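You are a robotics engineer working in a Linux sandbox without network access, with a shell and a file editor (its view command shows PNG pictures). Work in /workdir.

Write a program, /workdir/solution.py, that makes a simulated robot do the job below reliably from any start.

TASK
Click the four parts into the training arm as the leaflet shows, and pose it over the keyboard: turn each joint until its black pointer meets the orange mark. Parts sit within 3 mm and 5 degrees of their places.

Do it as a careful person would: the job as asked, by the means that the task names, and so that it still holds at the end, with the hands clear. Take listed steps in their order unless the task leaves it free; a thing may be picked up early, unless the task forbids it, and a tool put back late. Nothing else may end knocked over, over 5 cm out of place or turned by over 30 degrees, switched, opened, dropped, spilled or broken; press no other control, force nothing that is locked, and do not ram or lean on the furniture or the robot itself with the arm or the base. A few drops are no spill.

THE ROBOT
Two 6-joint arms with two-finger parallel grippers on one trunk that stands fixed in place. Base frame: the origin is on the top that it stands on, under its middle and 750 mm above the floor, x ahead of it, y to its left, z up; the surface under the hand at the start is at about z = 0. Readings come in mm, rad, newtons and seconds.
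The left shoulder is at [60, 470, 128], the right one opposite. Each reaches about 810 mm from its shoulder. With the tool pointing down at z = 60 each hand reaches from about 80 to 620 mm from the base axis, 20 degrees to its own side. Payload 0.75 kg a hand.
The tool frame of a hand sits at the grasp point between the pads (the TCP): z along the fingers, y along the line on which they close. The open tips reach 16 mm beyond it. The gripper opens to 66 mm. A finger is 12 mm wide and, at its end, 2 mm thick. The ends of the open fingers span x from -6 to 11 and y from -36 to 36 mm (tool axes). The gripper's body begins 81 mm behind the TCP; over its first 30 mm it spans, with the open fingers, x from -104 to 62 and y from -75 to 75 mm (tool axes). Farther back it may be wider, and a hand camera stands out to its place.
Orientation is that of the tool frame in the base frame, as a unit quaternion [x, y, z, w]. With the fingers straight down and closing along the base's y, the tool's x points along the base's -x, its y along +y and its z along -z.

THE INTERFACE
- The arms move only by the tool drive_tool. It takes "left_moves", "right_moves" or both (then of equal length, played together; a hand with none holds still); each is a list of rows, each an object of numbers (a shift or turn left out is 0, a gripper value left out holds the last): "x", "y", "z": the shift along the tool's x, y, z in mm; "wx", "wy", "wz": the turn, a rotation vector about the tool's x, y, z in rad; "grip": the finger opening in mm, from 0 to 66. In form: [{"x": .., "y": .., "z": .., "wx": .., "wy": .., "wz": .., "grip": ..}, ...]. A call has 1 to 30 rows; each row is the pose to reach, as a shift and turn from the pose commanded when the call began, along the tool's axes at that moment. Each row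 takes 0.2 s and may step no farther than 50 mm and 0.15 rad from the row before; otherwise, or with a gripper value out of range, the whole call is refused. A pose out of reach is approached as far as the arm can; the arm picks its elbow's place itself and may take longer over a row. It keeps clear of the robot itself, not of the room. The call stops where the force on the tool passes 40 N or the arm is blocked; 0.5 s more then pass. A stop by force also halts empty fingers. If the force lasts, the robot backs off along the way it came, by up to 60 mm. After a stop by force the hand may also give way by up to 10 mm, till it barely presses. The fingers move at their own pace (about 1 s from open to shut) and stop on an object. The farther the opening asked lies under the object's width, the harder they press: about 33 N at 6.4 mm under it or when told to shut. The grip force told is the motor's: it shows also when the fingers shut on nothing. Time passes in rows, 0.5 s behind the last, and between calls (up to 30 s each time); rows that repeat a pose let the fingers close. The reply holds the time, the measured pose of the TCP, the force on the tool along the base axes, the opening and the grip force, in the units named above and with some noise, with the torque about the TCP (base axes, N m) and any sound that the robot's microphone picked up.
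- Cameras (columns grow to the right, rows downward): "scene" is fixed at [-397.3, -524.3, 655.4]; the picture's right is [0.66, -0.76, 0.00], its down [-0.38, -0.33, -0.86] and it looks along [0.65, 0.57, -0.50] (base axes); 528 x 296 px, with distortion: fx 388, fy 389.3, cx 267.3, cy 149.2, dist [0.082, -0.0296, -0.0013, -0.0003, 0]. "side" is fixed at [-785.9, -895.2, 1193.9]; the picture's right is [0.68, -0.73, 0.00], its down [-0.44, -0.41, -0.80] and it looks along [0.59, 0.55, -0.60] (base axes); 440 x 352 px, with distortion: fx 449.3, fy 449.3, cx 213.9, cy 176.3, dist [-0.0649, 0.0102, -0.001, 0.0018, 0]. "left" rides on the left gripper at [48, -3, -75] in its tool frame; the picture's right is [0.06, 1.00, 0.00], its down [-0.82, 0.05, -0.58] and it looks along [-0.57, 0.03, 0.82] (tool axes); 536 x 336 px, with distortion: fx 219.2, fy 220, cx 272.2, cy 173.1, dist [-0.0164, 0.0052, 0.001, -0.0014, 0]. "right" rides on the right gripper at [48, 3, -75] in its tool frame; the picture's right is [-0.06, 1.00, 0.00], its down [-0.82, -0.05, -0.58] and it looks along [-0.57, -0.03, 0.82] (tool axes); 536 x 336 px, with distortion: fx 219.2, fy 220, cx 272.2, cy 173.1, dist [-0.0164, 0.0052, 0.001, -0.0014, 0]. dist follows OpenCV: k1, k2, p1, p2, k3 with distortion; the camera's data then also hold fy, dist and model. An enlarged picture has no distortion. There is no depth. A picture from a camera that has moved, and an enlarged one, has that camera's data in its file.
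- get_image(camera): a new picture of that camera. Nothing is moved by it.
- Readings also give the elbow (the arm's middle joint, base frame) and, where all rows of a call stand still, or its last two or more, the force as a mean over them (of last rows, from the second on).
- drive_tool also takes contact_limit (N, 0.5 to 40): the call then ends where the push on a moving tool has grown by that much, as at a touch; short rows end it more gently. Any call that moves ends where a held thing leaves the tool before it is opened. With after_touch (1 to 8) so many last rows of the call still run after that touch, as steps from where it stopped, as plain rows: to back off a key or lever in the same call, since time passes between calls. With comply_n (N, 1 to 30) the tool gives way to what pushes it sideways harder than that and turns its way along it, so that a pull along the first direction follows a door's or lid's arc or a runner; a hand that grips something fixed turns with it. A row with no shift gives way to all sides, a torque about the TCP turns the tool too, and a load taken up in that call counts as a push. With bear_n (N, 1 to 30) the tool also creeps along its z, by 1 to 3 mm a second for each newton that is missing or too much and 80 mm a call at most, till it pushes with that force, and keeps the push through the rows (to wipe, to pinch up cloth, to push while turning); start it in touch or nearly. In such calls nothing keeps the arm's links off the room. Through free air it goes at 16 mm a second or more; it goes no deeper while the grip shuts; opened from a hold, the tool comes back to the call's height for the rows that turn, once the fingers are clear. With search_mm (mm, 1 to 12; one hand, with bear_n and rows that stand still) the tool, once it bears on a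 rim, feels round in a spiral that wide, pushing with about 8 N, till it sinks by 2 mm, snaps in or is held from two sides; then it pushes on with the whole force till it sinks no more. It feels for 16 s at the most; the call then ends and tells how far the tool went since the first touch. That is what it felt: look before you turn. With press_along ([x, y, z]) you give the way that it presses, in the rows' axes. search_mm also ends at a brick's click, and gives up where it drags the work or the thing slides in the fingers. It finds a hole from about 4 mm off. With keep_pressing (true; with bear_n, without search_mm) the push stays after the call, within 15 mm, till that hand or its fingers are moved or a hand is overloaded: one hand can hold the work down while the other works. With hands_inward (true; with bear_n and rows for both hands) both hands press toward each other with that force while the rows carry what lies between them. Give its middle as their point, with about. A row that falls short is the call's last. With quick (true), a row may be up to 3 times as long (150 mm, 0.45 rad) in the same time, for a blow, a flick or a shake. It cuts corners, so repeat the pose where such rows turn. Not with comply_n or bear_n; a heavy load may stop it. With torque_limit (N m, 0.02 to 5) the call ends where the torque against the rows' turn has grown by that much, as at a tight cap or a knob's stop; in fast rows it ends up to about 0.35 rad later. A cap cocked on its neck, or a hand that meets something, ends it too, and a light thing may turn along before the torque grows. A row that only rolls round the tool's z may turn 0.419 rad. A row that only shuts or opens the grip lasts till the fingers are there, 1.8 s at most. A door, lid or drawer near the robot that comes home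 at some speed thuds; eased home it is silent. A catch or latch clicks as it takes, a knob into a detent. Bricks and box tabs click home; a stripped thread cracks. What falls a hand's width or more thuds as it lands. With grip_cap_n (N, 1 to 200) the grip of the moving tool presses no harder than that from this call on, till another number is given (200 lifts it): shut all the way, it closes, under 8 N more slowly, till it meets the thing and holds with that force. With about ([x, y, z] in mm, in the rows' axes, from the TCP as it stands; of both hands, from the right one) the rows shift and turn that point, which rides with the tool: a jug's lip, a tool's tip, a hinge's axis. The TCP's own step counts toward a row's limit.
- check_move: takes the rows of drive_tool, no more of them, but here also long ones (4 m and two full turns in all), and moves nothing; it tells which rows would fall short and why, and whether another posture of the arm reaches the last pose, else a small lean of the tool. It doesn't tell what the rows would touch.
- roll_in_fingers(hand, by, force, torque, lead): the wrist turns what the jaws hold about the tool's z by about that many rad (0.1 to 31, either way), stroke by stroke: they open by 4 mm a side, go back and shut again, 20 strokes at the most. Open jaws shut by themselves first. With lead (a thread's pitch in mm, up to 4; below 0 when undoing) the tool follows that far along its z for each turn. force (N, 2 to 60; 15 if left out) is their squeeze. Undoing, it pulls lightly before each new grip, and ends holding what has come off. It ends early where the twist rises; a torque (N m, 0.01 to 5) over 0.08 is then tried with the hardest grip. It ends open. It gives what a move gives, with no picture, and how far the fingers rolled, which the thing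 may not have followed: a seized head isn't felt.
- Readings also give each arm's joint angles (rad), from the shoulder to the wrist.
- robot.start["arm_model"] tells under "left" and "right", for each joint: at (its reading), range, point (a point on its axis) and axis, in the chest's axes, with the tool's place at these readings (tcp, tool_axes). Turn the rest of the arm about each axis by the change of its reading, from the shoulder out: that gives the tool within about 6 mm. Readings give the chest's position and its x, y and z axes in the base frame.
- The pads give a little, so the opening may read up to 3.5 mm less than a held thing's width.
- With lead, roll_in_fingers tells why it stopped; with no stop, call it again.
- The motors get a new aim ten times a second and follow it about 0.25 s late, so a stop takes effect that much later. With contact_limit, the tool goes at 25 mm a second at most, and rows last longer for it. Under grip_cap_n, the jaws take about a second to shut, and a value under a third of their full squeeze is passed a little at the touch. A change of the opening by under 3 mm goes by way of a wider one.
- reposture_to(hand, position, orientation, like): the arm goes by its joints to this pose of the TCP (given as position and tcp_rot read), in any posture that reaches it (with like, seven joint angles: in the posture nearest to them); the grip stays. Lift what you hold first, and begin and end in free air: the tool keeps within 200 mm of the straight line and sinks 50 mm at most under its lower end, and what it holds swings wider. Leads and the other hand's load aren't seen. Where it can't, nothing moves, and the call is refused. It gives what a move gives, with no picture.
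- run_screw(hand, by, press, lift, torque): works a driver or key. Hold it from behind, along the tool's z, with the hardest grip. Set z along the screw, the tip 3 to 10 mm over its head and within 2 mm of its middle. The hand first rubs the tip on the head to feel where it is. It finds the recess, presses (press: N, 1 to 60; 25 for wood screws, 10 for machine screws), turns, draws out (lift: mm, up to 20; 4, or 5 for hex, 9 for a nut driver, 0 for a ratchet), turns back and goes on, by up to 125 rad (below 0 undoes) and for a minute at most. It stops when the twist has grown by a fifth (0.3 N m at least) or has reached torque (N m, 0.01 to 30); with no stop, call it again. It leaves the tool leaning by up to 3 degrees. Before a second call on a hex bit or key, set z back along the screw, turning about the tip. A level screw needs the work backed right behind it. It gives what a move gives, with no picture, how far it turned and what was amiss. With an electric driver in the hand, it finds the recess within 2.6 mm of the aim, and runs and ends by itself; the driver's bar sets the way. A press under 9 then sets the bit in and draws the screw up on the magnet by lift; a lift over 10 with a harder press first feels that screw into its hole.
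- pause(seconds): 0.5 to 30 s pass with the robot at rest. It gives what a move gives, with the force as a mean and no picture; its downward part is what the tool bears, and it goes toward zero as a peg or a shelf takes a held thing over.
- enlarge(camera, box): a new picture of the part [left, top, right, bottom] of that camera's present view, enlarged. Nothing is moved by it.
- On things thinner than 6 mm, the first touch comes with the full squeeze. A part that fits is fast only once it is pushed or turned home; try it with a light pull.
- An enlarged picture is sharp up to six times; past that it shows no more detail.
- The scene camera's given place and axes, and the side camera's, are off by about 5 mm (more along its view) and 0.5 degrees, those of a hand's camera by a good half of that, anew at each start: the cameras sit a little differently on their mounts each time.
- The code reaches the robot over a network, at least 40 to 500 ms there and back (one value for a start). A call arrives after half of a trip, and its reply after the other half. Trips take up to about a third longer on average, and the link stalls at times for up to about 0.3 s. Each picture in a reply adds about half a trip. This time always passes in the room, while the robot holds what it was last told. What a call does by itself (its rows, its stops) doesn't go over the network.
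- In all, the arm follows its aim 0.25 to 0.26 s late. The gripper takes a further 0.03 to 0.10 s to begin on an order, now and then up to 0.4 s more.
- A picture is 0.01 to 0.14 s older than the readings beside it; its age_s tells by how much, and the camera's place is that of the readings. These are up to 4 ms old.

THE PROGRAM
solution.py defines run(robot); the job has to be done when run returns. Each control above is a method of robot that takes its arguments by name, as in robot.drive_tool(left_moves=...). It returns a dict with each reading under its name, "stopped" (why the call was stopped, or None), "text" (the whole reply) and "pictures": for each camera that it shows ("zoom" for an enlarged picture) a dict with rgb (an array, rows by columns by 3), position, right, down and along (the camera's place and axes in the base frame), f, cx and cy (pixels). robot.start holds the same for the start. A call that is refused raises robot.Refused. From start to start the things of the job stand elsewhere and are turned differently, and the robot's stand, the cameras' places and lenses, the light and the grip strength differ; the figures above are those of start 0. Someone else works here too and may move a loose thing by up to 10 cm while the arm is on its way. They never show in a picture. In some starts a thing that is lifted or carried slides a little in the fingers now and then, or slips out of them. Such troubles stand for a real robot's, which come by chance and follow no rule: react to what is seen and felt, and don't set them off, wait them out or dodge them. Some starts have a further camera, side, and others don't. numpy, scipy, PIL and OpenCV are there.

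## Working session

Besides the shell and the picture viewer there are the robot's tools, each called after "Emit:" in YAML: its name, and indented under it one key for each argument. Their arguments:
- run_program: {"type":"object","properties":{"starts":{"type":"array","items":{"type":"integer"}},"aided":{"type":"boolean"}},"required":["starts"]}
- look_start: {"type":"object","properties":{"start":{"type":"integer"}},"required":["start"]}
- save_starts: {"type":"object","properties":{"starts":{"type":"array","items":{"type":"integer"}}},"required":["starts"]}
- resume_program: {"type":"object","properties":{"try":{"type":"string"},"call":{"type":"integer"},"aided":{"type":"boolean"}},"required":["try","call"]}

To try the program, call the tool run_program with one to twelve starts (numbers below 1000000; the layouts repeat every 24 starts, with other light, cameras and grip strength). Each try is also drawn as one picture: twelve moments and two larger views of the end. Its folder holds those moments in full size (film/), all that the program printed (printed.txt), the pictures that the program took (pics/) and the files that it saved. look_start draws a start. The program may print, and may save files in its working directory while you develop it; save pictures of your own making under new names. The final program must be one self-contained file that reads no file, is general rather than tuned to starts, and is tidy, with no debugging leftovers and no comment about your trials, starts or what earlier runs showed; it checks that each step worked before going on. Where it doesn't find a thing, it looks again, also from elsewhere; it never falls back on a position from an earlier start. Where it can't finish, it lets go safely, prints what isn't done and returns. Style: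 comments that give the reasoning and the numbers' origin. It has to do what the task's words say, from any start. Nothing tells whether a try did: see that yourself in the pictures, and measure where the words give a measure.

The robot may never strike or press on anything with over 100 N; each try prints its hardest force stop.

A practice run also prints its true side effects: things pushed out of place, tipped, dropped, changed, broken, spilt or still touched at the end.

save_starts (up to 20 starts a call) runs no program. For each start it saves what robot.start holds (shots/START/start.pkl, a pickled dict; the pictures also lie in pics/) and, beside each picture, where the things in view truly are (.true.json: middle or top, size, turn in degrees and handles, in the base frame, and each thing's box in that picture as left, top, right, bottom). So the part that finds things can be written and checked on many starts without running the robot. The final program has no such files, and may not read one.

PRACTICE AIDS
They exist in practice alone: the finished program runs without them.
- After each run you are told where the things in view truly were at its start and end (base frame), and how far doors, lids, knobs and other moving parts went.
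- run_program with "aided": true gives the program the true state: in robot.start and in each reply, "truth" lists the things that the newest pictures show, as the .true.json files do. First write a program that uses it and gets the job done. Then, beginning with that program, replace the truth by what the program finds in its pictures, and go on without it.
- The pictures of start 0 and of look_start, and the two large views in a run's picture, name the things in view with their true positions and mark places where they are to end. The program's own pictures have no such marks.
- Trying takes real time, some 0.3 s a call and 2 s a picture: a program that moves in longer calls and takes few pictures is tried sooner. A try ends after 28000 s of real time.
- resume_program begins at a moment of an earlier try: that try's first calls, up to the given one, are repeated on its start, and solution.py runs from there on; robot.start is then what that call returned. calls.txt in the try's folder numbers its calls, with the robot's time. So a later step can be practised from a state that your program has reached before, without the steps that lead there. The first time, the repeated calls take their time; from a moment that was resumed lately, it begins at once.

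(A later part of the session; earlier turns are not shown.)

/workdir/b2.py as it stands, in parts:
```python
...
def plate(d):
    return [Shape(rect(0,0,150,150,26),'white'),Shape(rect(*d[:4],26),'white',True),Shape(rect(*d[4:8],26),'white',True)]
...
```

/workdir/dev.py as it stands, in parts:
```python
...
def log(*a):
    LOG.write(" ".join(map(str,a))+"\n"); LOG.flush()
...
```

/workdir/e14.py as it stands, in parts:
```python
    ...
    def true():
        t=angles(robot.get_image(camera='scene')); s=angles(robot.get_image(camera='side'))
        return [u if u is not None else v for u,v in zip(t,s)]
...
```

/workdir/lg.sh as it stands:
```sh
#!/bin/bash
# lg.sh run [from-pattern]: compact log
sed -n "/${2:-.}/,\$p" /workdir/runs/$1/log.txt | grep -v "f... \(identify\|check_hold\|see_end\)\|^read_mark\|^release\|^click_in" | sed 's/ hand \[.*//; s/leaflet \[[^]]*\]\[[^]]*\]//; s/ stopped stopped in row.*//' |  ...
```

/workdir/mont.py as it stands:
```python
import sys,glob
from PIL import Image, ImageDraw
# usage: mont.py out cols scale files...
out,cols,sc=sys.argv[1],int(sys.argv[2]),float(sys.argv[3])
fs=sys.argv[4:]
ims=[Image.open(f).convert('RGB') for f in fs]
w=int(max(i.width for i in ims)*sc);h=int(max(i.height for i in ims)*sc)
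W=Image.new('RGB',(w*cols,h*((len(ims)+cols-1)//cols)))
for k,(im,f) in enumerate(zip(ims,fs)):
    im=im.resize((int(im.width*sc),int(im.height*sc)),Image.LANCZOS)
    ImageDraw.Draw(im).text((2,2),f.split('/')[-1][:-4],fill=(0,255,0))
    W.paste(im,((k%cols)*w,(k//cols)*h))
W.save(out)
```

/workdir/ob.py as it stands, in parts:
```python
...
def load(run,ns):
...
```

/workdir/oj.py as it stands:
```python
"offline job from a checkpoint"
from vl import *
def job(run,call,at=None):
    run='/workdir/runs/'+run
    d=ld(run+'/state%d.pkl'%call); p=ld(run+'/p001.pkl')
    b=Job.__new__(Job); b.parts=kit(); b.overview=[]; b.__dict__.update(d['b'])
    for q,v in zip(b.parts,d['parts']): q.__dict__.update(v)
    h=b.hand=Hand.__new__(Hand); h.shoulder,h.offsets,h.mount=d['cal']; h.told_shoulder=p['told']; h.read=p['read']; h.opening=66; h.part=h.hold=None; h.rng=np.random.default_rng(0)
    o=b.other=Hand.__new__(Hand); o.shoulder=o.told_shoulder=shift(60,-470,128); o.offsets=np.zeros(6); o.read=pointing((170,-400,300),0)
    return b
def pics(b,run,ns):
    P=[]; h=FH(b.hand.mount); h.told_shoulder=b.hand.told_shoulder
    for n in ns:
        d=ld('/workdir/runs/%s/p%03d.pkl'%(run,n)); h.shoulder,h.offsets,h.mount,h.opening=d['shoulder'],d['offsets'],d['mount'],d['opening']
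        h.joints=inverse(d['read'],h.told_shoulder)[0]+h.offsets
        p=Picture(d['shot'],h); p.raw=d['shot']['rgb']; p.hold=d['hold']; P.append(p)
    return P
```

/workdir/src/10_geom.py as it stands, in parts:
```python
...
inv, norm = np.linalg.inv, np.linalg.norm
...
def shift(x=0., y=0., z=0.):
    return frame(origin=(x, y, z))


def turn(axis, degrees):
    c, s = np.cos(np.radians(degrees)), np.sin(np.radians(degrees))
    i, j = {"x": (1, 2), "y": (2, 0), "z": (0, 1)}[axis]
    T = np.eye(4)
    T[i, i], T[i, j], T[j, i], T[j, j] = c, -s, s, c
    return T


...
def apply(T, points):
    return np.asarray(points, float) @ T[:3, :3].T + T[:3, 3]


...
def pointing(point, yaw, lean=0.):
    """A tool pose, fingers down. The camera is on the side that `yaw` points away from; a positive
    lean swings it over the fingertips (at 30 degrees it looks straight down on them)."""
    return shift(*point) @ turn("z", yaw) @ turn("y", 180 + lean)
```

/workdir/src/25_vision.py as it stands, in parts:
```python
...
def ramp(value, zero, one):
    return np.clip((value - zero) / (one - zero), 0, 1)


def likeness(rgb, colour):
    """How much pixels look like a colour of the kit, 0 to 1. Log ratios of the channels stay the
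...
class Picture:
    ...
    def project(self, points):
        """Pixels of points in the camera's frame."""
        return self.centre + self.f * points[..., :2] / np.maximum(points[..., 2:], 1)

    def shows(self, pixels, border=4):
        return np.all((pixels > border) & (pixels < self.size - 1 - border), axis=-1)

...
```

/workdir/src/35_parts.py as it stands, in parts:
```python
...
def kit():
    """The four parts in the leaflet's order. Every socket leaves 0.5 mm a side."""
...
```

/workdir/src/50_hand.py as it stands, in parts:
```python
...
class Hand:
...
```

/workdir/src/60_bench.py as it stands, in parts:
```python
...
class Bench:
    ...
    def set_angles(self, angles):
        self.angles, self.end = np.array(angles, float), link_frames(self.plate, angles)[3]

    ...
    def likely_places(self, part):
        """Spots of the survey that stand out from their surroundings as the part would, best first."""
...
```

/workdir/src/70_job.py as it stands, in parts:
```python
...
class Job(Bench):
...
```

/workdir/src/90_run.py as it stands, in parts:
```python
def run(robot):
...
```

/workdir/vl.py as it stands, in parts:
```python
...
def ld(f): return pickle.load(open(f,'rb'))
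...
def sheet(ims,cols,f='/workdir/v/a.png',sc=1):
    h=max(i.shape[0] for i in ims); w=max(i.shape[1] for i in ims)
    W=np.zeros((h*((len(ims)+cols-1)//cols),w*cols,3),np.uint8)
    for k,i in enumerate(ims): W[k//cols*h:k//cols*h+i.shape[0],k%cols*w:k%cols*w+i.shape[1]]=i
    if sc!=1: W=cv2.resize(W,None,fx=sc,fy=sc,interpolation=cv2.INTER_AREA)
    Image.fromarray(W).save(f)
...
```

Emit:
run_program:
  starts: [9,21,1,8,17,20]
  aided: true

```text
start 9: the program ran to its end; ended at 75 s after 32 calls; force stops 0; side effects: none; picture: runs/040_start9/film.png
truly, at the start (base frame, mm): battery pack middle [57.0, 116.0, 18.0], turned -76.0 degrees; radio receiver middle [293.0, 245.0, 25.0], turned -126.0 degrees; signal lamp middle [350.0, 245.0, 16.0], turned -1.0 degrees; stylus middle [334.0, 122.0, 63.0], turned -2.0 degrees; twenty-four volt fan middle [425.0, -430.0, 13.0], turned -71.0 degrees; twenty-four volt fan rotor middle [425.0, -430.0, 11.0], turned to -0.0 degrees (shut 0.0, open 360.0); twelve volt fan middle [398.0, -560.0, 13.0], turned -94.0 degrees; twelve volt fan rotor middle [398.0, -560.0, 11.0], turned to -0.0 degrees (shut 0.0, open 360.0); usb stick middle [330.0, -391.0, 8.0], turned -22.0 degrees; blank disc middle [275.0, -500.0, 10.0], turned -90.0 degrees; disc holder middle [275.0, -500.0, 10.0], turned -90.0 degrees; training arm elbow middle [192.0, 326.0, 163.0], turned to 45.0 degrees (shut -75.0, open 45.0); training arm shoulder middle [192.0, 264.0, 196.0], turned to 2.5 degrees (shut -30.0, open 75.0); twelve volt fan plug middle [517.0, -546.0, 5.0], turned -94.0 degrees; usb stick middle [278.0, -370.0, 8.0], turned -114.0 degrees; training arm wrist middle [192.0, 399.0, 134.0], turned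 to -39.2 degrees (shut -75.0, open 75.0)
truly, at the end (base frame, mm): battery pack middle [57.0, 116.0, 18.0], turned -76.0 degrees; radio receiver middle [293.0, 245.0, 25.0], turned -126.0 degrees; signal lamp middle [350.0, 245.0, 16.0], turned -1.0 degrees; stylus middle [334.0, 122.0, 63.0], turned -2.0 degrees; training arm wrist middle [192.0, 399.0, 134.0], turned to -39.2 degrees (shut -75.0, open 75.0); training arm elbow middle [192.0, 326.0, 163.0], turned to 45.0 degrees (shut -75.0, open 45.0); twenty-four volt fan middle [425.0, -430.0, 13.0], turned -71.0 degrees; twenty-four volt fan rotor middle [425.0, -430.0, 11.0], turned to -0.0 degrees (shut 0.0, open 360.0); twelve volt fan middle [398.0, -560.0, 13.0], turned -94.0 degrees; twelve volt fan rotor middle [398.0, -560.0, 11.0], turned to -0.0 degrees (shut 0.0, open 360.0); fan lead middle [285.0, 562.0, 20.0]; fan lead middle [237.0, 611.0, 13.0]; usb stick middle [330.0, -391.0, 8.0], turned -22.0 degrees; blank disc middle [275.0, -500.0, 10.0], turned -90.0 degrees; training arm shoulder middle [192.0, 264.0, 196.0], turned to 2.5 degrees (shut -30.0, open 75.0); disc holder middle [275.0, -500.0, 10.0], turned -90.0 degrees
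truly, parts that move: twenty-four volt fan rotor turns from 0 (shut) to 360 (open) degrees: -0 at the start, -0 to -0 on the way, -0 at the end; twelve volt fan rotor turns from 0 (shut) to 360 (open) degrees: -0 at the start, -0 to -0 on the way, -0 at the end; training arm elbow turns from -75 (shut) to 45 (open) degrees: 45 at the start, 45 to 45 on the way, 45 at the end; training arm shoulder turns from -30 (shut) to 75 (open) degrees: 2.5 at the start, 2.5 to 2.5 on the way, 2.5 at the end; training arm wrist turns from -75 (shut) to 75 (open) degrees: -39.2 at the start, -39.2 to -39.2 on the way, -39.2 at the end; training arm turret turns from -45 (shut) to 135 (open) degrees: 90.2 at the start, 90.2 to 90.2 on the way, 90.2 at the end

start 21: the program ran to its end; ended at 1893 s after 768 calls; force stops 0; side effects: none; picture: runs/040_start21/film.png
truly, at the start (base frame, mm): battery pack middle [195.0, -35.0, 18.0], turned -91.0 degrees; radio receiver middle [222.0, 52.0, 32.0], turned 12.0 degrees; signal lamp middle [272.0, 4.0, 10.0], turned 5.0 degrees; stylus middle [328.0, 74.0, 63.0], turned 12.0 degrees; usb stick middle [372.0, -191.0, 154.0], turned -178.0 degrees; training arm shoulder middle [192.0, 210.0, 196.0], turned to 0.0 degrees (shut -30.0, open 75.0); training arm elbow middle [192.0, 274.0, 166.0], turned to 45.0 degrees (shut -75.0, open 45.0); left mouse button middle [322.0, -44.0, 23.0], slid to -0.0 (shut 0.0, open 1.0); scroll wheel middle [325.0, -59.0, 22.0], turned to -0.0 degrees (shut 0.0, open 360.0); right mouse button middle [318.0, -73.0, 23.0], slid to -0.0 (shut 0.0, open 1.0); disc tray middle [450.0, -214.0, 262.0], slid to 0.1 (shut 0.0, open 130.0); mouse middle [295.0, -55.0, 18.0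], turned -98.0 degrees; training arm wrist middle [192.0, 348.0, 145.0], turned to -45.0 degrees (shut -75.0, open 75.0); keypad point key middle [469.0, 21.0, 20.0], slid to -0.0 (shut 0.0, open 4.0); keypad enter key middle [479.0, 2.0, 21.0], slid to -0.0 (shut 0.0, open 4.0); keypad zero key middle [468.0, 49.0, 20.0], slid to -0.0 (shut 0.0, open 4.0)
truly, at the end (base frame, mm): battery pack middle [120.0, 246.0, 32.0], turned -90.0 degrees; radio receiver middle [120.0, 168.0, 39.0], turned -91.0 degrees; signal lamp middle [465.0, 284.0, 144.0], turned 14.0 degrees; stylus middle [492.0, 291.0, 120.0], turned 25.0 degrees; training arm wrist middle [464.0, 284.0, 128.0], turned to -14.8 degrees (shut -75.0, open 75.0); training arm elbow middle [385.0, 262.0, 138.0], turned to -44.4 degrees (shut -75.0, open 45.0); training arm shoulder middle [273.0, 232.0, 147.0], turned to 60.8 degrees (shut -30.0, open 75.0); training arm leaflet middle [265.0, -285.0, 115.0], turned -90.0 degrees; left alt key middle [461.0, 356.0, 20.0], slid to -0.0 (shut 0.0, open 4.0); letter x key middle [480.0, 350.0, 22.0], slid to -0.0 (shut 0.0, open 4.0); letter z key middle [480.0, 369.0, 22.0], slid to -0.0 (shut 0.0, open 4.0); letter c key middle [481.0, 331.0, 22.0], slid to -0.0 (shut 0.0, open 4.0); left system key middle [460.0, 380.0, 20.0], slid to -0.0 (shut 0.0, open 4.0); letter s key middle [499.0, 360.0, 23.0], slid to -0.0 (shut 0.0, open 4.0); letter d key middle [499.0, 340.0, 23.0], slid to -0.0 (shut 0.0, open 4.0); letter v key middle [481.0, 311.0, 22.0], slid to -0.0 (shut 0.0, open 4.0)
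truly, parts that move: training arm shoulder turns from -30 (shut) to 75 (open) degrees: 0 at the start, 0 to 60.8 on the way, 60.8 at the end; training arm elbow turns from -75 (shut) to 45 (open) degrees: 45 at the start, -44.6 to 45 on the way, -44.4 at the end; left mouse button slides from 0 (shut) to 1 (open) mm: -0 at the start, -0 to -0 on the way, -0 at the end; scroll wheel turns from 0 (shut) to 360 (open) degrees: -0 at the start, -0 to -0 on the way, -0 at the end; right mouse button slides from 0 (shut) to 1 (open) mm: -0 at the start, -0 to -0 on the way, -0 at the end; disc tray slides from 0 (shut) to 130 (open) mm: 0.1 at the start, 0.1 to 0.1 on the way, 0.1 at the end; training arm wrist turns from -75 (shut) to 75 (open) degrees: -45 at the start, -45.3 to -14.8 on the way, -14.8 at the end; keypad point key slides from 0 (shut) to 4 (open) mm: -0 at the start, -0 to -0 on the way, -0 at the end

start 1: the program ran to its end; ended at 900 s after 303 calls; force stops 0; side effects: none; picture: runs/040_start1/film.png
truly, at the start (base frame, mm): battery pack middle [85.0, 19.0, 18.0], turned 80.0 degrees; radio receiver middle [311.0, 175.0, 25.0], turned 167.0 degrees; signal lamp middle [261.0, 154.0, 16.0], turned -104.0 degrees; stylus middle [306.0, 90.0, 63.0], turned 1.0 degrees; training arm elbow middle [192.0, 326.0, 163.0], turned to 45.0 degrees (shut -75.0, open 45.0); training arm shoulder middle [192.0, 264.0, 196.0], turned to 2.5 degrees (shut -30.0, open 75.0); twenty-four volt fan middle [425.0, -430.0, 13.0], turned -71.0 degrees; twenty-four volt fan rotor middle [425.0, -430.0, 11.0], turned to -0.0 degrees (shut 0.0, open 360.0); training arm wrist middle [192.0, 398.0, 132.0], turned to -36.9 degrees (shut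 -75.0, open 75.0); twelve volt fan middle [398.0, -560.0, 13.0], turned -94.0 degrees; twelve volt fan rotor middle [398.0, -560.0, 11.0], turned to -0.0 degrees (shut 0.0, open 360.0); usb stick middle [330.0, -391.0, 8.0], turned -22.0 degrees; blank disc middle [275.0, -500.0, 10.0], turned -90.0 degrees; disc holder middle [275.0, -500.0, 10.0], turned -90.0 degrees; twelve volt fan plug middle [517.0, -546.0, 5.0], turned -94.0 degrees; usb stick middle [278.0, -370.0, 8.0], turned -114.0 degrees
truly, at the end (base frame, mm): battery pack middle [85.0, 19.0, 18.0], turned 80.0 degrees; radio receiver middle [120.0, 218.0, 39.0], turned 90.0 degrees; signal lamp middle [261.0, 154.0, 16.0], turned -104.0 degrees; stylus middle [306.0, 90.0, 63.0], turned 1.0 degrees; arm kit rack middle [206.0, 88.0, 40.0], turned 1.0 degrees; twenty-four volt fan middle [425.0, -430.0, 13.0], turned -71.0 degrees; twenty-four volt fan rotor middle [425.0, -430.0, 11.0], turned to -0.0 degrees (shut 0.0, open 360.0); twelve volt fan middle [398.0, -560.0, 13.0], turned -94.0 degrees; twelve volt fan rotor middle [398.0, -560.0, 11.0], turned to -0.0 degrees (shut 0.0, open 360.0); mouse middle [295.0, -5.0, 18.0], turned -98.0 degrees; usb stick middle [330.0, -391.0, 8.0], turned -22.0 degrees; blank disc middle [275.0, -500.0, 10.0], turned -90.0 degrees; disc holder middle [275.0, -500.0, 10.0], turned -90.0 degrees; right mouse button middle [318.0, -23.0, 23.0], slid to -0.0 (shut 0.0, open 1.0); left mouse button middle [322.0, 6.0, 23.0], slid to -0.0 (shut 0.0, open 1.0); twelve volt fan plug middle [517.0, -546.0, 5.0], turned -94.0 degrees
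truly, parts that move: training arm elbow turns from -75 (shut) to 45 (open) degrees: 45 at the start, 45 to 45 on the way, 45 at the end; training arm shoulder turns from -30 (shut) to 75 (open) degrees: 2.5 at the start, 2.3 to 2.5 on the way, 2.3 at the end; twenty-four volt fan rotor turns from 0 (shut) to 360 (open) degrees: -0 at the start, -0 to -0 on the way, -0 at the end; training arm wrist turns from -75 (shut) to 75 (open) degrees: -36.9 at the start, -36.9 to -36.8 on the way, -36.8 at the end; twelve volt fan rotor turns from 0 (shut) to 360 (open) degrees: -0 at the start, -0 to -0 on the way, -0 at the end; training arm turret turns from -45 (shut) to 135 (open) degrees: 90.2 at the start, 90.1 to 90.2 on the way, 90.1 at the end; keypad zero key slides from 0 (shut) to 4 (open) mm: -0 at the start, -0 to -0 on the way, -0 at the end; keypad point key slides from 0 (shut) to 4 (open) mm: -0 at the start, -0 to -0 on the way, -0 at the end

start 8: the program ran to its end; ended at 976 s after 461 calls; force stops 0; side effects: none; picture: runs/040_start8/film.png
truly, at the start (base frame, mm): battery pack middle [119.0, -82.0, 18.0], turned -171.0 degrees; radio receiver middle [378.0, 101.0, 25.0], turned -152.0 degrees; signal lamp middle [283.0, 99.0, 16.0], turned 115.0 degrees; stylus middle [305.0, 28.0, 63.0], turned 2.0 degrees; training arm elbow middle [192.0, 224.0, 166.0], turned to 45.0 degrees (shut -75.0, open 45.0); training arm shoulder middle [192.0, 160.0, 196.0], turned to 0.0 degrees (shut -30.0, open 75.0); training arm wrist middle [192.0, 298.0, 145.0], turned to -45.0 degrees (shut -75.0, open 75.0); left mouse button middle [322.0, -94.0, 23.0], slid to -0.0 (shut 0.0, open 1.0); scroll wheel middle [325.0, -109.0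, 22.0], turned to -0.0 degrees (shut 0.0, open 360.0); right mouse button middle [318.0, -123.0, 23.0], slid to -0.0 (shut 0.0, open 1.0); mouse middle [295.0, -105.0, 18.0], turned -98.0 degrees; usb stick middle [372.0, -242.0, 154.0], turned -177.0 degrees; arm kit rack middle [205.0, 24.0, 40.0], turned 2.0 degrees; training arm turret middle [192.0, 160.0, 68.0], turned to 90.0 degrees (shut -45.0, open 135.0); eject button middle [388.0, -272.0, 255.0], slid to -0.0 (shut 0.0, open 1.0); space key middle [462.0, 240.0, 20.0], slid to -0.0 (shut 0.0, open 4.0)
truly, at the end (base frame, mm): battery pack middle [120.0, 197.0, 33.0], turned -90.0 degrees; radio receiver middle [120.0, 118.0, 39.0], turned -89.0 degrees; signal lamp middle [466.0, 233.0, 145.0], turned 13.0 degrees; stylus middle [492.0, 240.0, 122.0], turned -166.0 degrees; training arm wrist middle [464.0, 232.0, 129.0], turned to -14.8 degrees (shut -75.0, open 75.0); training arm elbow middle [385.0, 211.0, 139.0], turned to -44.6 degrees (shut -75.0, open 45.0); training arm leaflet middle [265.0, -335.0, 115.0], turned -90.0 degrees; training arm shoulder middle [273.0, 181.0, 147.0], turned to 60.7 degrees (shut -30.0, open 75.0); eject button middle [388.0, -272.0, 255.0], slid to -0.0 (shut 0.0, open 1.0); left alt key middle [461.0, 306.0, 20.0], slid to -0.0 (shut 0.0, open 4.0); letter x key middle [480.0, 300.0, 22.0], slid to -0.0 (shut 0.0, open 4.0); letter z key middle [480.0, 319.0, 22.0], slid to -0.0 (shut 0.0, open 4.0); letter c key middle [480.0, 281.0, 22.0], slid to -0.0 (shut 0.0, open 4.0); left system key middle [460.0, 330.0, 20.0], slid to -0.0 (shut 0.0, open 4.0); letter s key middle [499.0, 310.0, 23.0], slid to -0.0 (shut 0.0, open 4.0); letter d key middle [499.0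, 290.0, 23.0], slid to -0.0 (shut 0.0, open 4.0)
truly, parts that move: training arm elbow turns from -75 (shut) to 45 (open) degrees: 45 at the start, -45 to 45 on the way, -44.6 at the end; training arm shoulder turns from -30 (shut) to 75 (open) degrees: 0 at the start, 0 to 60.7 on the way, 60.7 at the end; training arm wrist turns from -75 (shut) to 75 (open) degrees: -45 at the start, -45.5 to -14.8 on the way, -14.8 at the end; left mouse button slides from 0 (shut) to 1 (open) mm: -0 at the start, -0 to -0 on the way, -0 at the end; scroll wheel turns from 0 (shut) to 360 (open) degrees: -0 at the start, -0 to -0 on the way, -0 at the end; right mouse button slides from 0 (shut) to 1 (open) mm: -0 at the start, -0 to -0 on the way, -0 at the end; training arm turret turns from -45 (shut) to 135 (open) degrees: 90 at the start, 14.8 to 90.4 on the way, 14.9 at the end; eject button slides from 0 (shut) to 1 (open) mm: -0 at the start, -0 to -0 on the way, -0 at the end

start 17: the program ran to its end; ended at 884 s after 404 calls; force stops 0; side effects: none; picture: runs/040_start17/film.png
truly, at the start (base frame, mm): battery pack middle [41.0, 96.0, 18.0], turned 20.0 degrees; radio receiver middle [331.0, 199.0, 25.0], turned 22.0 degrees; signal lamp middle [354.0, 132.0, 16.0], turned 154.0 degrees; stylus middle [330.0, 55.0, 63.0], turned 0.0 degrees; training arm elbow middle [192.0, 274.0, 166.0], turned to 45.0 degrees (shut -75.0, open 45.0); training arm shoulder middle [192.0, 210.0, 196.0], turned to 0.0 degrees (shut -30.0, open 75.0); twenty-four volt fan middle [425.0, -480.0, 13.0], turned -71.0 degrees; twenty-four volt fan rotor middle [425.0, -480.0, 11.0], turned to -0.0 degrees (shut 0.0, open 360.0); training arm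 wrist middle [192.0, 348.0, 145.0], turned to -45.0 degrees (shut -75.0, open 75.0); usb stick middle [330.0, -441.0, 8.0], turned -22.0 degrees; usb stick middle [278.0, -420.0, 8.0], turned -114.0 degrees; twelve volt fan middle [398.0, -610.0, 13.0], turned -94.0 degrees; twelve volt fan rotor middle [398.0, -610.0, 11.0], turned to -0.0 degrees (shut 0.0, open 360.0); marker pen middle [505.0, -395.0, 9.0], turned 14.0 degrees; blank disc middle [275.0, -550.0, 10.0], turned -90.0 degrees; twenty-four volt fan plug middle [529.0, -421.0, 5.0], turned -71.0 degrees
truly, at the end (base frame, mm): battery pack middle [120.0, 246.0, 32.0], turned 90.0 degrees; radio receiver middle [120.0, 168.0, 39.0], turned 89.0 degrees; signal lamp middle [465.0, 283.0, 146.0], turned 105.0 degrees; stylus middle [492.0, 290.0, 123.0], turned 111.0 degrees; twenty-four volt fan middle [425.0, -480.0, 13.0], turned -71.0 degrees; twenty-four volt fan rotor middle [425.0, -480.0, 11.0], turned to -0.0 degrees (shut 0.0, open 360.0); usb stick middle [330.0, -441.0, 8.0], turned -22.0 degrees; usb stick middle [278.0, -420.0, 8.0], turned -114.0 degrees; twelve volt fan middle [398.0, -610.0, 13.0], turned -94.0 degrees; twelve volt fan rotor middle [398.0, -610.0, 11.0], turned to -0.0 degrees (shut 0.0, open 360.0); marker pen middle [505.0, -395.0, 9.0], turned 14.0 degrees; blank disc middle [275.0, -550.0, 10.0], turned -90.0 degrees; twenty-four volt fan plug middle [529.0, -421.0, 5.0], turned -71.0 degrees; twenty-four volt fan lead middle [533.0, -466.0, 3.0]; disc holder middle [275.0, -550.0, 10.0], turned -90.0 degrees; training arm elbow middle [385.0, 262.0, 139.0], turned to -44.5 degrees (shut -75.0, open 45.0)
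truly, parts that move: training arm elbow turns from -75 (shut) to 45 (open) degrees: 45 at the start, -45 to 45 on the way, -44.5 at the end; training arm shoulder turns from -30 (shut) to 75 (open) degrees: 0 at the start, 0 to 60.4 on the way, 60.4 at the end; twenty-four volt fan rotor turns from 0 (shut) to 360 (open) degrees: -0 at the start, -0 to -0 on the way, -0 at the end; training arm wrist turns from -75 (shut) to 75 (open) degrees: -45 at the start, -45.1 to -14.9 on the way, -14.9 at the end; twelve volt fan rotor turns from 0 (shut) to 360 (open) degrees: -0 at the start, -0 to -0 on the way, -0 at the end; training arm turret turns from -45 (shut) to 135 (open) degrees: 90 at the start, 14.9 to 90.2 on the way, 15 at the end; right control key slides from 0 (shut) to 4 (open) mm: -0 at the start, -0 to -0 on the way, -0 at the end; left arrow key slides from 0 (shut) to 4 (open) mm: -0 at the start, -0 to -0 on the way, -0 at the end

start 20: the program ran to its end; ended at 493 s after 172 calls; force stops 0; side effects: none; picture: runs/040_start20/film.png
truly, at the start (base frame, mm): battery pack middle [177.0, 22.0, 25.0], turned -2.0 degrees; radio receiver middle [300.0, 123.0, 25.0], turned 7.0 degrees; signal lamp middle [206.0, -100.0, 16.0], turned 55.0 degrees; stylus middle [359.0, 15.0, 63.0], turned -2.0 degrees; usb stick middle [372.0, -240.0, 154.0], turned -178.0 degrees; training arm elbow middle [192.0, 224.0, 166.0], turned to 45.0 degrees (shut -75.0, open 45.0); training arm shoulder middle [192.0, 160.0, 196.0], turned to 0.0 degrees (shut -30.0, open 75.0); left mouse button middle [322.0, -94.0, 23.0], slid to -0.0 (shut 0.0, open 1.0); scroll wheel middle [325.0, -109.0, 22.0], turned to -0.0 degrees (shut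 0.0, open 360.0); right mouse button middle [318.0, -123.0, 23.0], slid to -0.0 (shut 0.0, open 1.0); training arm wrist middle [192.0, 298.0, 145.0], turned to -45.0 degrees (shut -75.0, open 75.0); disc tray middle [449.0, -263.0, 262.0], slid to 0.1 (shut 0.0, open 130.0); mouse middle [295.0, -105.0, 18.0], turned -98.0 degrees; keypad enter key middle [479.0, -48.0, 21.0], slid to -0.0 (shut 0.0, open 4.0); keypad point key middle [469.0, -29.0, 20.0], slid to -0.0 (shut 0.0, open 4.0); arm kit rack middle [259.0, 18.0, 40.0], turned -2.0 degrees
truly, at the end (base frame, mm): battery pack middle [177.0, 22.0, 25.0], turned -2.0 degrees; radio receiver middle [300.0, 123.0, 25.0], turned 7.0 degrees; signal lamp middle [206.0, -100.0, 16.0], turned 55.0 degrees; stylus middle [359.0, 15.0, 63.0], turned -2.0 degrees; training arm wrist middle [192.0, 298.0, 145.0], turned to -45.0 degrees (shut -75.0, open 75.0); training arm elbow middle [192.0, 224.0, 166.0], turned to 45.0 degrees (shut -75.0, open 45.0); fan lead middle [237.0, 511.0, 13.0]; fan lead middle [285.0, 462.0, 20.0]; training arm shoulder middle [192.0, 160.0, 196.0], turned to 0.0 degrees (shut -30.0, open 75.0); training arm leaflet middle [244.0, -336.0, 115.0], turned -85.0 degrees; fan lead middle [296.0, 480.0, 6.0]; training arm turret middle [192.0, 160.0, 68.0], turned to 90.0 degrees (shut -45.0, open 135.0); fan lead middle [328.0, 438.0, 19.0]; fan lead middle [234.0, 576.0, 13.0]; fan lead middle [324.0, 456.0, 6.0]; training arm middle [170.0, 160.0, 13.0], turned -90.0 degrees
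truly, parts that move: training arm elbow turns from -75 (shut) to 45 (open) degrees: 45 at the start, 45 to 45 on the way, 45 at the end; training arm shoulder turns from -30 (shut) to 75 (open) degrees: 0 at the start, 0 to 0 on the way, 0 at the end; left mouse button slides from 0 (shut) to 1 (open) mm: -0 at the start, -0 to -0 on the way, -0 at the end; scroll wheel turns from 0 (shut) to 360 (open) degrees: -0 at the start, -0 to -0 on the way, -0 at the end; right mouse button slides from 0 (shut) to 1 (open) mm: -0 at the start, -0 to -0 on the way, -0 at the end; training arm wrist turns from -75 (shut) to 75 (open) degrees: -45 at the start, -45 to -45 on the way, -45 at the end; disc tray slides from 0 (shut) to 130 (open) mm: 0.1 at the start, 0.1 to 0.1 on the way, 0.1 at the end; keypad enter key slides from 0 (shut) to 4 (open) mm: -0 at the start, -0 to -0 on the way, -0 at the end
```

```bash
cd /workdir; echo == 9; ./lg.sh 040_start9 | tail -5; echo == 1; ./lg.sh 040_start1 '^identify(bat' | grep -v "^free_spot\|^free_hand" | head -24; echo == 20; ./lg.sh 040_start20 '^get_bear' | cut -c1-130 | head -30
```

```text
== 9
  f003 calibrate 0.84 [171.26, 263.31, 0.72, 90.18, 2.36, 45.28, -39.09] [3, 4, 5, 6]
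get_bearings() c2-30 t72 STUCK a move was refused: row 1 steps farther than a row can; nothing moved
Not done: finding the training arm and its marks; finding the parts; clicking in the radio receiver; clicking in the battery pack; turning t
free_hand() c30-32 t75 -> None
real 64 s pack [57.0, 116.0, 18.0][-76.0, 0] receiver [293.0, 245.0, 25.0][-126.0, 0] lamp [350.0, 245.0, 16.0][-1.0, 0] stylus [334.0, 122.
== 1
identify(battery, [90. 36. 20.]) c79-88 t256 -> True [87.5 21.4 -0.3] y80.6 t1.5 | pack [85.0, 19.0, 18.0][80.0, 0]
plan(radio) c88-88 t256 -> (70, None)
  f033 pick 0.99 [2.56, 1.14, -0.2, -0.11, 0.39, -0.77] [31]
pick(radio, 70) c88-92 t268 -> False
identify(radio, [310.3 180.9  17.1]) c92-100 t291 -> True [311.  181.4  -0. ] y168.0 t1.2 | receiver [311.0, 175.0, 25.0][167.0, 0]
plan(radio) c100-100 t291 -> (70, None)
  f040 pick 0.94 [2.42, 1.07, -0.46, -0.49, 0.47, 0.28] [35]
pick(radio, 70) c100-104 t303 -> False
identify(radio, [310.6 181.4  18. ]) c104-112 t327 -> True [310.7 181.5  -0.2] y168.1 t1.0 | receiver [311.0, 175.0, 25.0][167.0, 0]
plan(radio) c112-112 t327 -> (70, None)
  f047 pick 0.97 [3.04, 0.88, -0.43, -0.43, 0.48, 0.05] [39]
pick(radio, 70) c112-116 t340 -> False
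identify(radio, [310.3 181.4  17.8]) c116-124 t363 -> True [310.9 181.5  -0.5] y168.5 t0.7 | receiver [311.0, 175.0, 25.0][167.0, 0]
plan(radio) c124-124 t363 -> (70, None)
  f054 pick 0.99 [2.18, 0.74, -0.41, -0.41, 0.41, -0.22] [43]
check_hold() c134-135 t387 -> None [ 4.   1.1 34.7] y-90.0 t175.3
pick(radio, 70) c124-135 t387 -> True
check_hold() c137-138 t396 -> None [ 4.   1.1 34.7] y-90.0 t175.3
   ** t412.5 heard: snap
   ** t412.5
press_in(radio, [0. 0. 0.] y0.0 t0.0) c135-144 t416 -> None
  f059 inspect 0.98 [-0.36, -0.95, -0.81, -0.02, 0.08, 0.2] [46, 47]
inspect(radio) c144-152 t438 -> -0.81
plan(battery) c152-152 t438 -> (67, None)
== 20
get_bearings() c2-39 t102 -> None [168.6 163.2   0. ] y0.4 t0.0 [ 90.    0.1  44.8 -44.4] marks [ 15.  60. -45. -15.] | elbow [45.
  slab ([258.  24.   0.] y0.0 t0.0, 0.46)
  f006 survey 0.94 [-0.29, -1.68, -0.01, 0.01, -0.01, -1.62] [16, 17, 18, 19]
survey() c39-54 t143 -> None [257.7  22.3  -0. ] y-1.6 t0.0
likely_places(stylus) c54-54 t143 -> ([357.  18.  95.], [339. -24.  20.], [417.  39.  20.], [186.  27.  20.]) 
identify(stylus, [357.  18.  95.]) c54-61 t168 -> True [358.6  19.4  19.7] y31.6 t0.1 | stylus [359.0, 15.0, 63.0][-2.0, 0]
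likely_places(signal) c61-61 t168 -> ([207. -99.  20.]) 
identify(signal, [207. -99.  20.]) c61-69 t191 -> True [206.7 -97.2  -0.1] y56.1 t0.7 | lamp [206.0, -100.0, 16.0][55.0, 0]
likely_places(radio) c69-69 t191 -> ([300. 126.  20.]) 
identify(radio, [300. 126.  20.]) c69-78 t221 -> True [298.7 127.4   0. ] y7.1 t0.2 | receiver [300.0, 123.0, 25.0][7.0, 0]
likely_places(battery) c78-78 t221 -> ([57.  9. 20.], [417. 363.  35.], [417. 243.  35.], [273. 495.  35.]) 
identify(battery, [57.  9. 20.]) c78-84 t242 -> False None | pack [177.0, 22.0, 25.0][-2.0, 0]
identify(battery, [417. 363.  35.]) c84-91 t264 -> False None | pack [177.0, 22.0, 25.0][-2.0, 0]
identify(battery, [417. 243.  35.]) c91-96 t278 -> False None | pack [177.0, 22.0, 25.0][-2.0, 0]
identify(battery, [273. 495.  35.]) c96-101 t293 -> False None | pack [177.0, 22.0, 25.0][-2.0, 0]
  slab ([258.  24.   0.] y0.0 t0.0, 0.45)
  f040 survey 0.91 [0.06, -1.79, -0.0, 0.01, 0.0, -1.77] [39, 40, 41, 42]
survey() c101-119 t341 -> None [258.1  22.2  -0. ] y-1.8 t0.0
likely_places(battery) c119-119 t341 -> ([57. 15. 20.], [234. -81.  35.], [369.   0.  20.], [150.  21.  20.]) 
identify(battery, [57. 15. 20.]) c119-124 t358 -> False None | pack [177.0, 22.0, 25.0][-2.0, 0]
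identify(battery, [234. -81.  35.]) c124-128 t371 -> False None | pack [177.0, 22.0, 25.0][-2.0, 0]
identify(battery, [369.   0.  20.]) c128-133 t385 -> False None | pack [177.0, 22.0, 25.0][-2.0, 0]
identify(battery, [150.  21.  20.]) c133-143 t415 -> False None | pack [177.0, 22.0, 25.0][-2.0, 0]
  slab ([258.  24.   0.] y0.0 t0.0, 0.43)
  f060 survey 0.85 [0.32, -1.63, -0.02, 0.01, 0.0, -1.69] [54, 55, 56, 57]
survey() c143-159 t455 -> None [258.3  22.4  -0. ] y-1.7 t0.0
likely_places(battery) c159-159 t455 -> ([57.  0. 20.], [144. 447.  20.], [417. 243.  35.], [369.   0.  20.]) 
identify(battery, [57.  0. 20.]) c159-165 t477 -> False None | pack [177.0, 22.0, 25.0][-2.0, 0]
identify(battery, [144. 447.  20.]) c165-170 t490 STUCK a move was refused: row 1 steps farther than a row can; nothing moved
Not done: finding the parts; clicking in the radio receiver; clicking in the battery pack; turning the turret; turning the shoulde
```

```bash
cd /workdir && ./lg.sh 040_start1 | grep calibrate; ./lg.sh 040_start1 '^plan(bat' | grep -v "^free_spot" | head -12; cat >> oj.py <<'EOF'
import re,json
def surveyed(run,k=0):
    "bench as after the k-th survey, and the true places in the calibrated frame"
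    L=open('/workdir/runs/%s/log.txt'%run).read(); num=lambda s:np.array(re.findall(r'-?\d+\.?\d*',s),float)
    g=re.search(r'get_bearings\(\).*None (\[.*?\]) y(\S+) t0.0 (\[.*?\])',L)
    n=int(re.findall(r'f\d+ survey .* (\d+)\]\n',L)[k]); r=re.findall(r'survey\(\).*None (\[.*?\]) y(\S+)',L)[k]
    p=ld('/workdir/runs/%s/p%03d.pkl'%(run,n))
    b=Job.__new__(Job); b.parts=kit(); b.plate=shift(*num(g[1]))@turn('z',float(g[2])); b.set_angles(num(g[3])); b.rack=shift(*num(r[0]))@turn('z',float(r[1]))
    h=b.hand=Hand.__new__(Hand); h.shoulder,h.offsets,h.mount=p['shoulder'],p['offsets'],p['mount']; h.told_shoulder=p['told']; h.read=p['read']; h.opening=66; h.part=h.hold=None
    o=b.other=Hand.__new__(Hand); o.shoulder=o.told_shoulder=shift(60,-470,128); o.offsets=np.zeros(6); o.read=pointing((170,-400,300),0)
    b.overview=pics(b,run,range(n-5,n+1)); T={}
    for f in glob.glob('/workdir/shots/%d/pics/*.true.json'%{4:28}.get(int(run.split('start')[1])%24,int(run.split('start')[1])%24)):
        for t in json.load(open(f))['things']: T[t['name']]=np.array(t['centre'])
    y0=min((160,210,260),key=lambda y:abs(y-b.plate[1,3]))
    return b,{k:apply(b.plate,v-[170,y0,0]) for k,v in T.items()}
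EOF
cat > t.py <<'EOF'
from oj import *
b,T=surveyed('040_start20')
sheet([p.raw for p in b.overview],3)
EOF
python3 t.py
```

```text
  f001 calibrate 0.37 [150.01, 274.83, 2.15] [1, 2, 3]
  f003 calibrate 0.52 [166.13, 265.23, 0.73] [1, 2, 3, 4]
  f005 calibrate 0.63 [166.33, 265.04, -0.03, 90.13, 2.8, 45.0, -36.03] [1, 2, 3, 4]
  f006 calibrate 0.54 [168.16, 263.9, 0.65, 89.63, 3.28, 44.48, -37.63] [5, 6, 7, 8]
  f007 calibrate 0.64 [167.81, 264.14, 0.77, 89.82, 2.74, 44.64, -36.48] [9, 10, 11, 12]
plan(battery) c152-152 t438 -> (67, None)
  f060 pick 0.58 [-2.53, 1.38, 0.2, 0.02, -0.03, 0.15] [48]
pick(battery, 67) c152-155 t445 -> False
identify(battery, [87.  21.5 17.7]) c155-163 t469 -> True [88.1 21.2  0.7] y80.4 t1.8 | pack [85.0, 19.0, 18.0][80.0, 0]
plan(battery) c163-163 t469 -> (65, None)
  f068 pick 0.89 [-3.1, 1.93, -0.27, 0.03, 0.06, 0.23] [52]
pick(battery, 65) c163-168 t484 -> False
identify(battery, [87.5 21.2 18.7]) c168-177 t510 -> True [88.1 21.   0.6] y80.5 t2.0 | pack [85.0, 19.0, 18.0][80.0, 0]
plan(battery) c177-177 t510 -> (65, None)
  f076 pick 0.90 [-2.93, 1.99, -0.29, 0.03, 0.08, 0.16] [56]
pick(battery, 65) c177-182 t524 -> False
identify(battery, [87.4 21.  18.6]) c182-190 t549 -> True [88.1 21.1  0.6] y80.8 t2.0 | pack [85.0, 19.0, 18.0][80.0, 0]
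```

View /workdir/v/a.png

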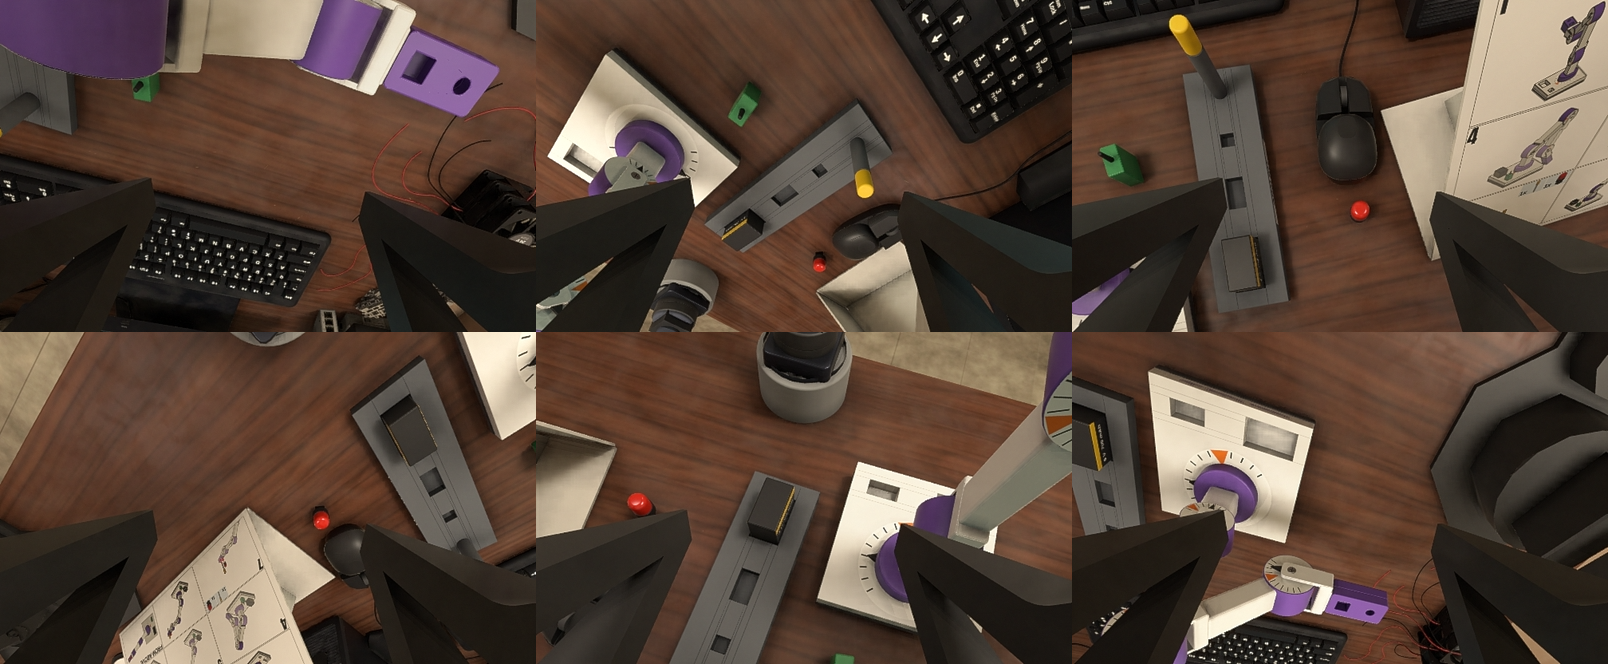

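```bash
cd /workdir && cat > t.py <<'EOF'
from oj import *
runs=[('038_start0',0),('039_start3',0),('039_start14',0),('039_start21',0),('040_start1',0),('040_start8',0),('040_start17',0),('040_start20',0),('040_start20',1),('040_start20',2)]
for run,k in runs:
    b,T=surveyed(run,k); out=[]
    for p in b.parts:
        if p.name!='battery pack':
            p.pose=shift(*T[p.name][:2],20*(p.name=='stylus')); p.lost=False
    p=b.parts[1]
    for wy,wb in ((1,.5),(4,.3),(8,.3),(8,.15)):
        p.signs=lambda rgb:wy*likeness(rgb,'yellow')+wb*ramp(likeness(rgb,'black'),.15,.45)
        out.append([int(norm((q-T[p.name])[:2])) for q in b.likely_places(p)])
    print(run,k,out)
EOF
python3 t.py; python3 mont.py v/a.png 1 0.75 runs/040_start1/f001_calibrate.jpg runs/040_start1/f003_calibrate.jpg runs/040_start1/f006_calibrate.jpg; head -8 runs/040_start1/log.txt
```

```text
038_start0 0 [[10, 342, 107, 113], [12, 342, 107, 113], [10, 342, 113, 107], [10, 342, 113, 107]]
039_start3 0 [[99, 520, 451, 369], [99, 520, 451, 369], [99, 520, 451, 369], [99, 520, 451, 369]]
039_start14 0 [[19, 74, 230, 301], [21, 76, 230, 301], [21, 78, 230, 301], [21, 80, 230, 301]]
039_start21 0 [[9, 148, 170, 90], [17, 148, 170, 90], [17, 148, 170, 90], [17, 148, 170, 90]]
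040_start1 0 [[14, 178, 224, 398], [21, 178, 224, 398], [20, 178, 224, 398], [20, 178, 224, 398]]
040_start8 0 [[11, 114, 215, 89], [8, 114, 215, 161], [20, 114, 215, 161], [20, 114, 215, 161]]
040_start17 0 [[8, 384, 302, 295], [4, 384, 302, 295], [3, 384, 302, 295], [3, 384, 302, 295]]
040_start20 0 [[120, 414, 326, 191], [10, 120, 414, 326], [11, 120, 414, 326], [11, 120, 414, 326]]
040_start20 1 [[120, 120, 194, 26], [10, 120, 120, 194], [10, 120, 120, 194], [11, 120, 120, 194]]
040_start20 2 [[122, 423, 324, 194], [12, 122, 423, 324], [12, 122, 423, 324], [12, 122, 423, 324]]
  slab ([168. 201.   0.] y0.0 t0.0, 0.37)
  slab ([135. 255.   0.] y0.0 t0.0, 0.40)
  slab ([105. 234.   0.] y0.0 t0.0, 0.27)
  f001 calibrate 0.37 [150.01, 274.83, 2.15] [1, 2, 3]
rough_angles((., ., .)) c11-11 t22 -> (82.50, 0.00, 37.50, -15.00) 
  f002 fit_angles 0.24 [87.06, 1.58, 39.13, -9.9] [1, 2, 3]
  f003 calibrate 0.52 [166.13, 265.23, 0.73] [1, 2, 3, 4]
rough_angles((., ., ., .)) c14-14 t32 -> (90.00, 0.00, 45.00, -30.00) 
```

View /workdir/v/a.png

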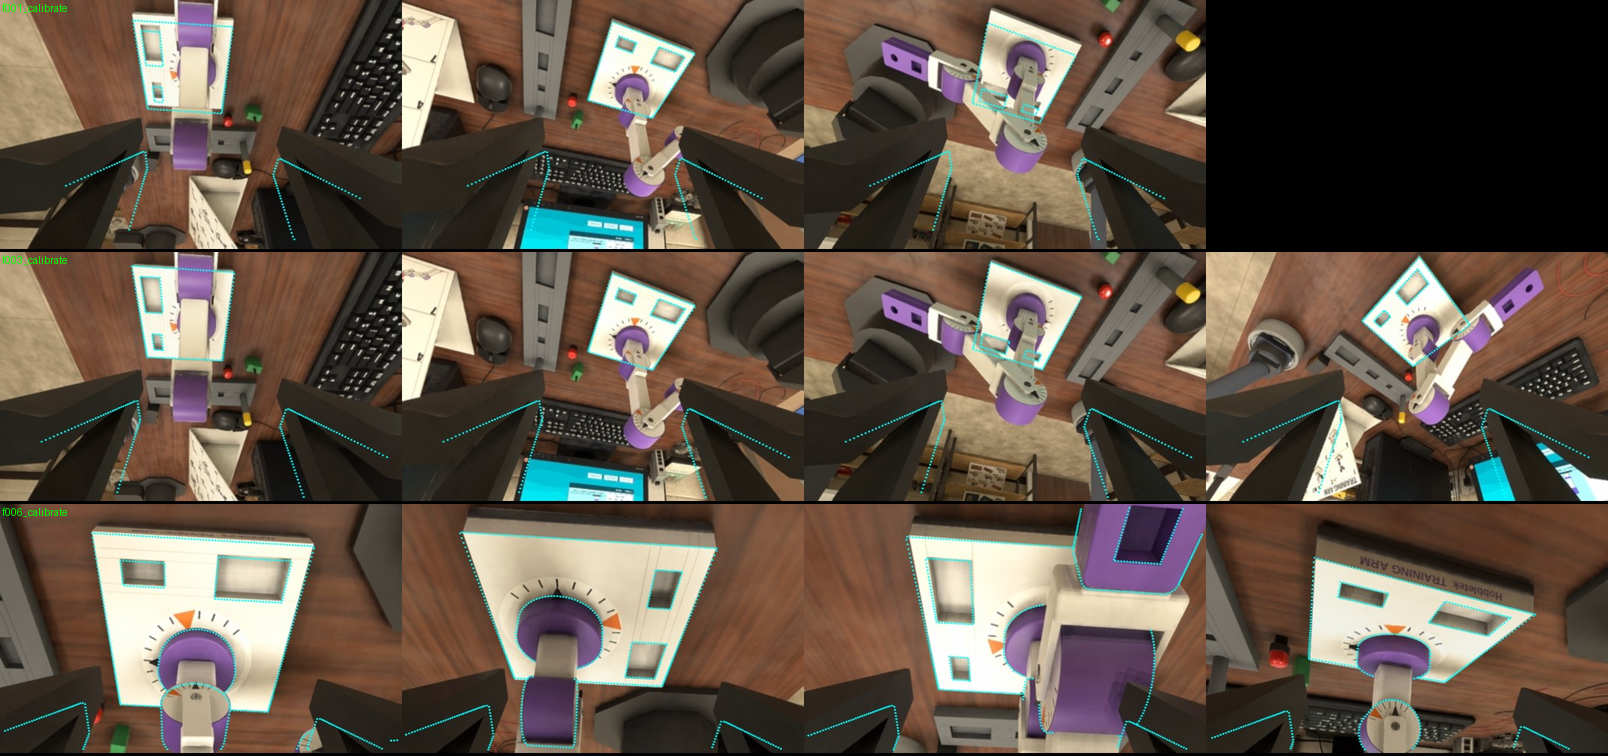

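```bash
cd /workdir && grep -h "f001 calibrate" runs/03[89]*/log.txt runs/040*/log.txt | cut -c18-22 | tr '\n' ' '; for r in runs/03[89]* runs/040*; do grep "calibrate" $r/log.txt | tail -1 | cut -c18-22; done | tr '\n' ' '; ./lg.sh 039_start3 '^likely_places(bat' | head -12; cat > t.py <<'EOF'
from oj import *
b,T=surveyed('039_start3')
ims=[]
for p in b.overview:
    u=p.project(apply(inv(p.camera),T['battery pack']))
    if p.shows(u):
        c=np.pad(p.raw,((40,40),(40,40),(0,0)))[int(u[1]):int(u[1])+80,int(u[0]):int(u[0])+80]
        y=np.pad(likeness(p.rgb,'yellow'),40)[int(u[1]):int(u[1])+80,int(u[0]):int(u[0])+80]
        ims.append(cv2.resize(np.vstack([c,np.uint8(255*np.dstack([y]*3))]),None,fx=3,fy=3,interpolation=cv2.INTER_NEAREST))
sheet(ims,6)
EOF
python3 t.py
```

```text
0.79  0.77  0.74  0.80  0.80  0.37  0.77  0.81  0.75  0.82  0.80  0.82  0.82  0.82  0.83  0.84  0.64  0.82  0.83  0.82  0.84  0.84  likely_places(battery) c82-82 t211 -> ([60. 12. 20.], [282. 495.  35.], [423. 354.  35.], [423. 246.  35.]) 
identify(battery, [60. 12. 20.]) c82-88 t230 -> False None | pack [154.0, -9.0, 25.0][2.0, 0]
identify(battery, [282. 495.  35.]) c88-94 t248 -> False None | pack [154.0, -9.0, 25.0][2.0, 0]
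identify(battery, [423. 354.  35.]) c94-99 t260 -> False None | pack [154.0, -9.0, 25.0][2.0, 0]
identify(battery, [423. 246.  35.]) c99-104 t272 -> False None | pack [154.0, -9.0, 25.0][2.0, 0]
  slab ([240.  -6.   0.] y3.0 t0.0, 0.42)
  f040 survey 0.83 [-0.62, -1.46, -0.01, 0.0, 0.03, -0.98] [39, 40, 41, 42]
survey() c104-120 t312 -> None [239.5  -7.5  -0. ] y2.0 t0.0
likely_places(battery) c120-120 t312 -> ([60.  6. 20.], [132. -18.  20.], [348. -21.  20.], [ 552. -129.   35.]) 
identify(battery, [60.  6. 20.]) c120-124 t326 -> False None | pack [154.0, -9.0, 25.0][2.0, 0]
identify(battery, [132. -18.  20.]) c124-132 t350 -> True [156.7 -10.3   6.3] y1.9 t0.8 | pack [154.0, -9.0, 25.0][2.0, 0]
plan(radio) c132-132 t350 -> (67, None)
```

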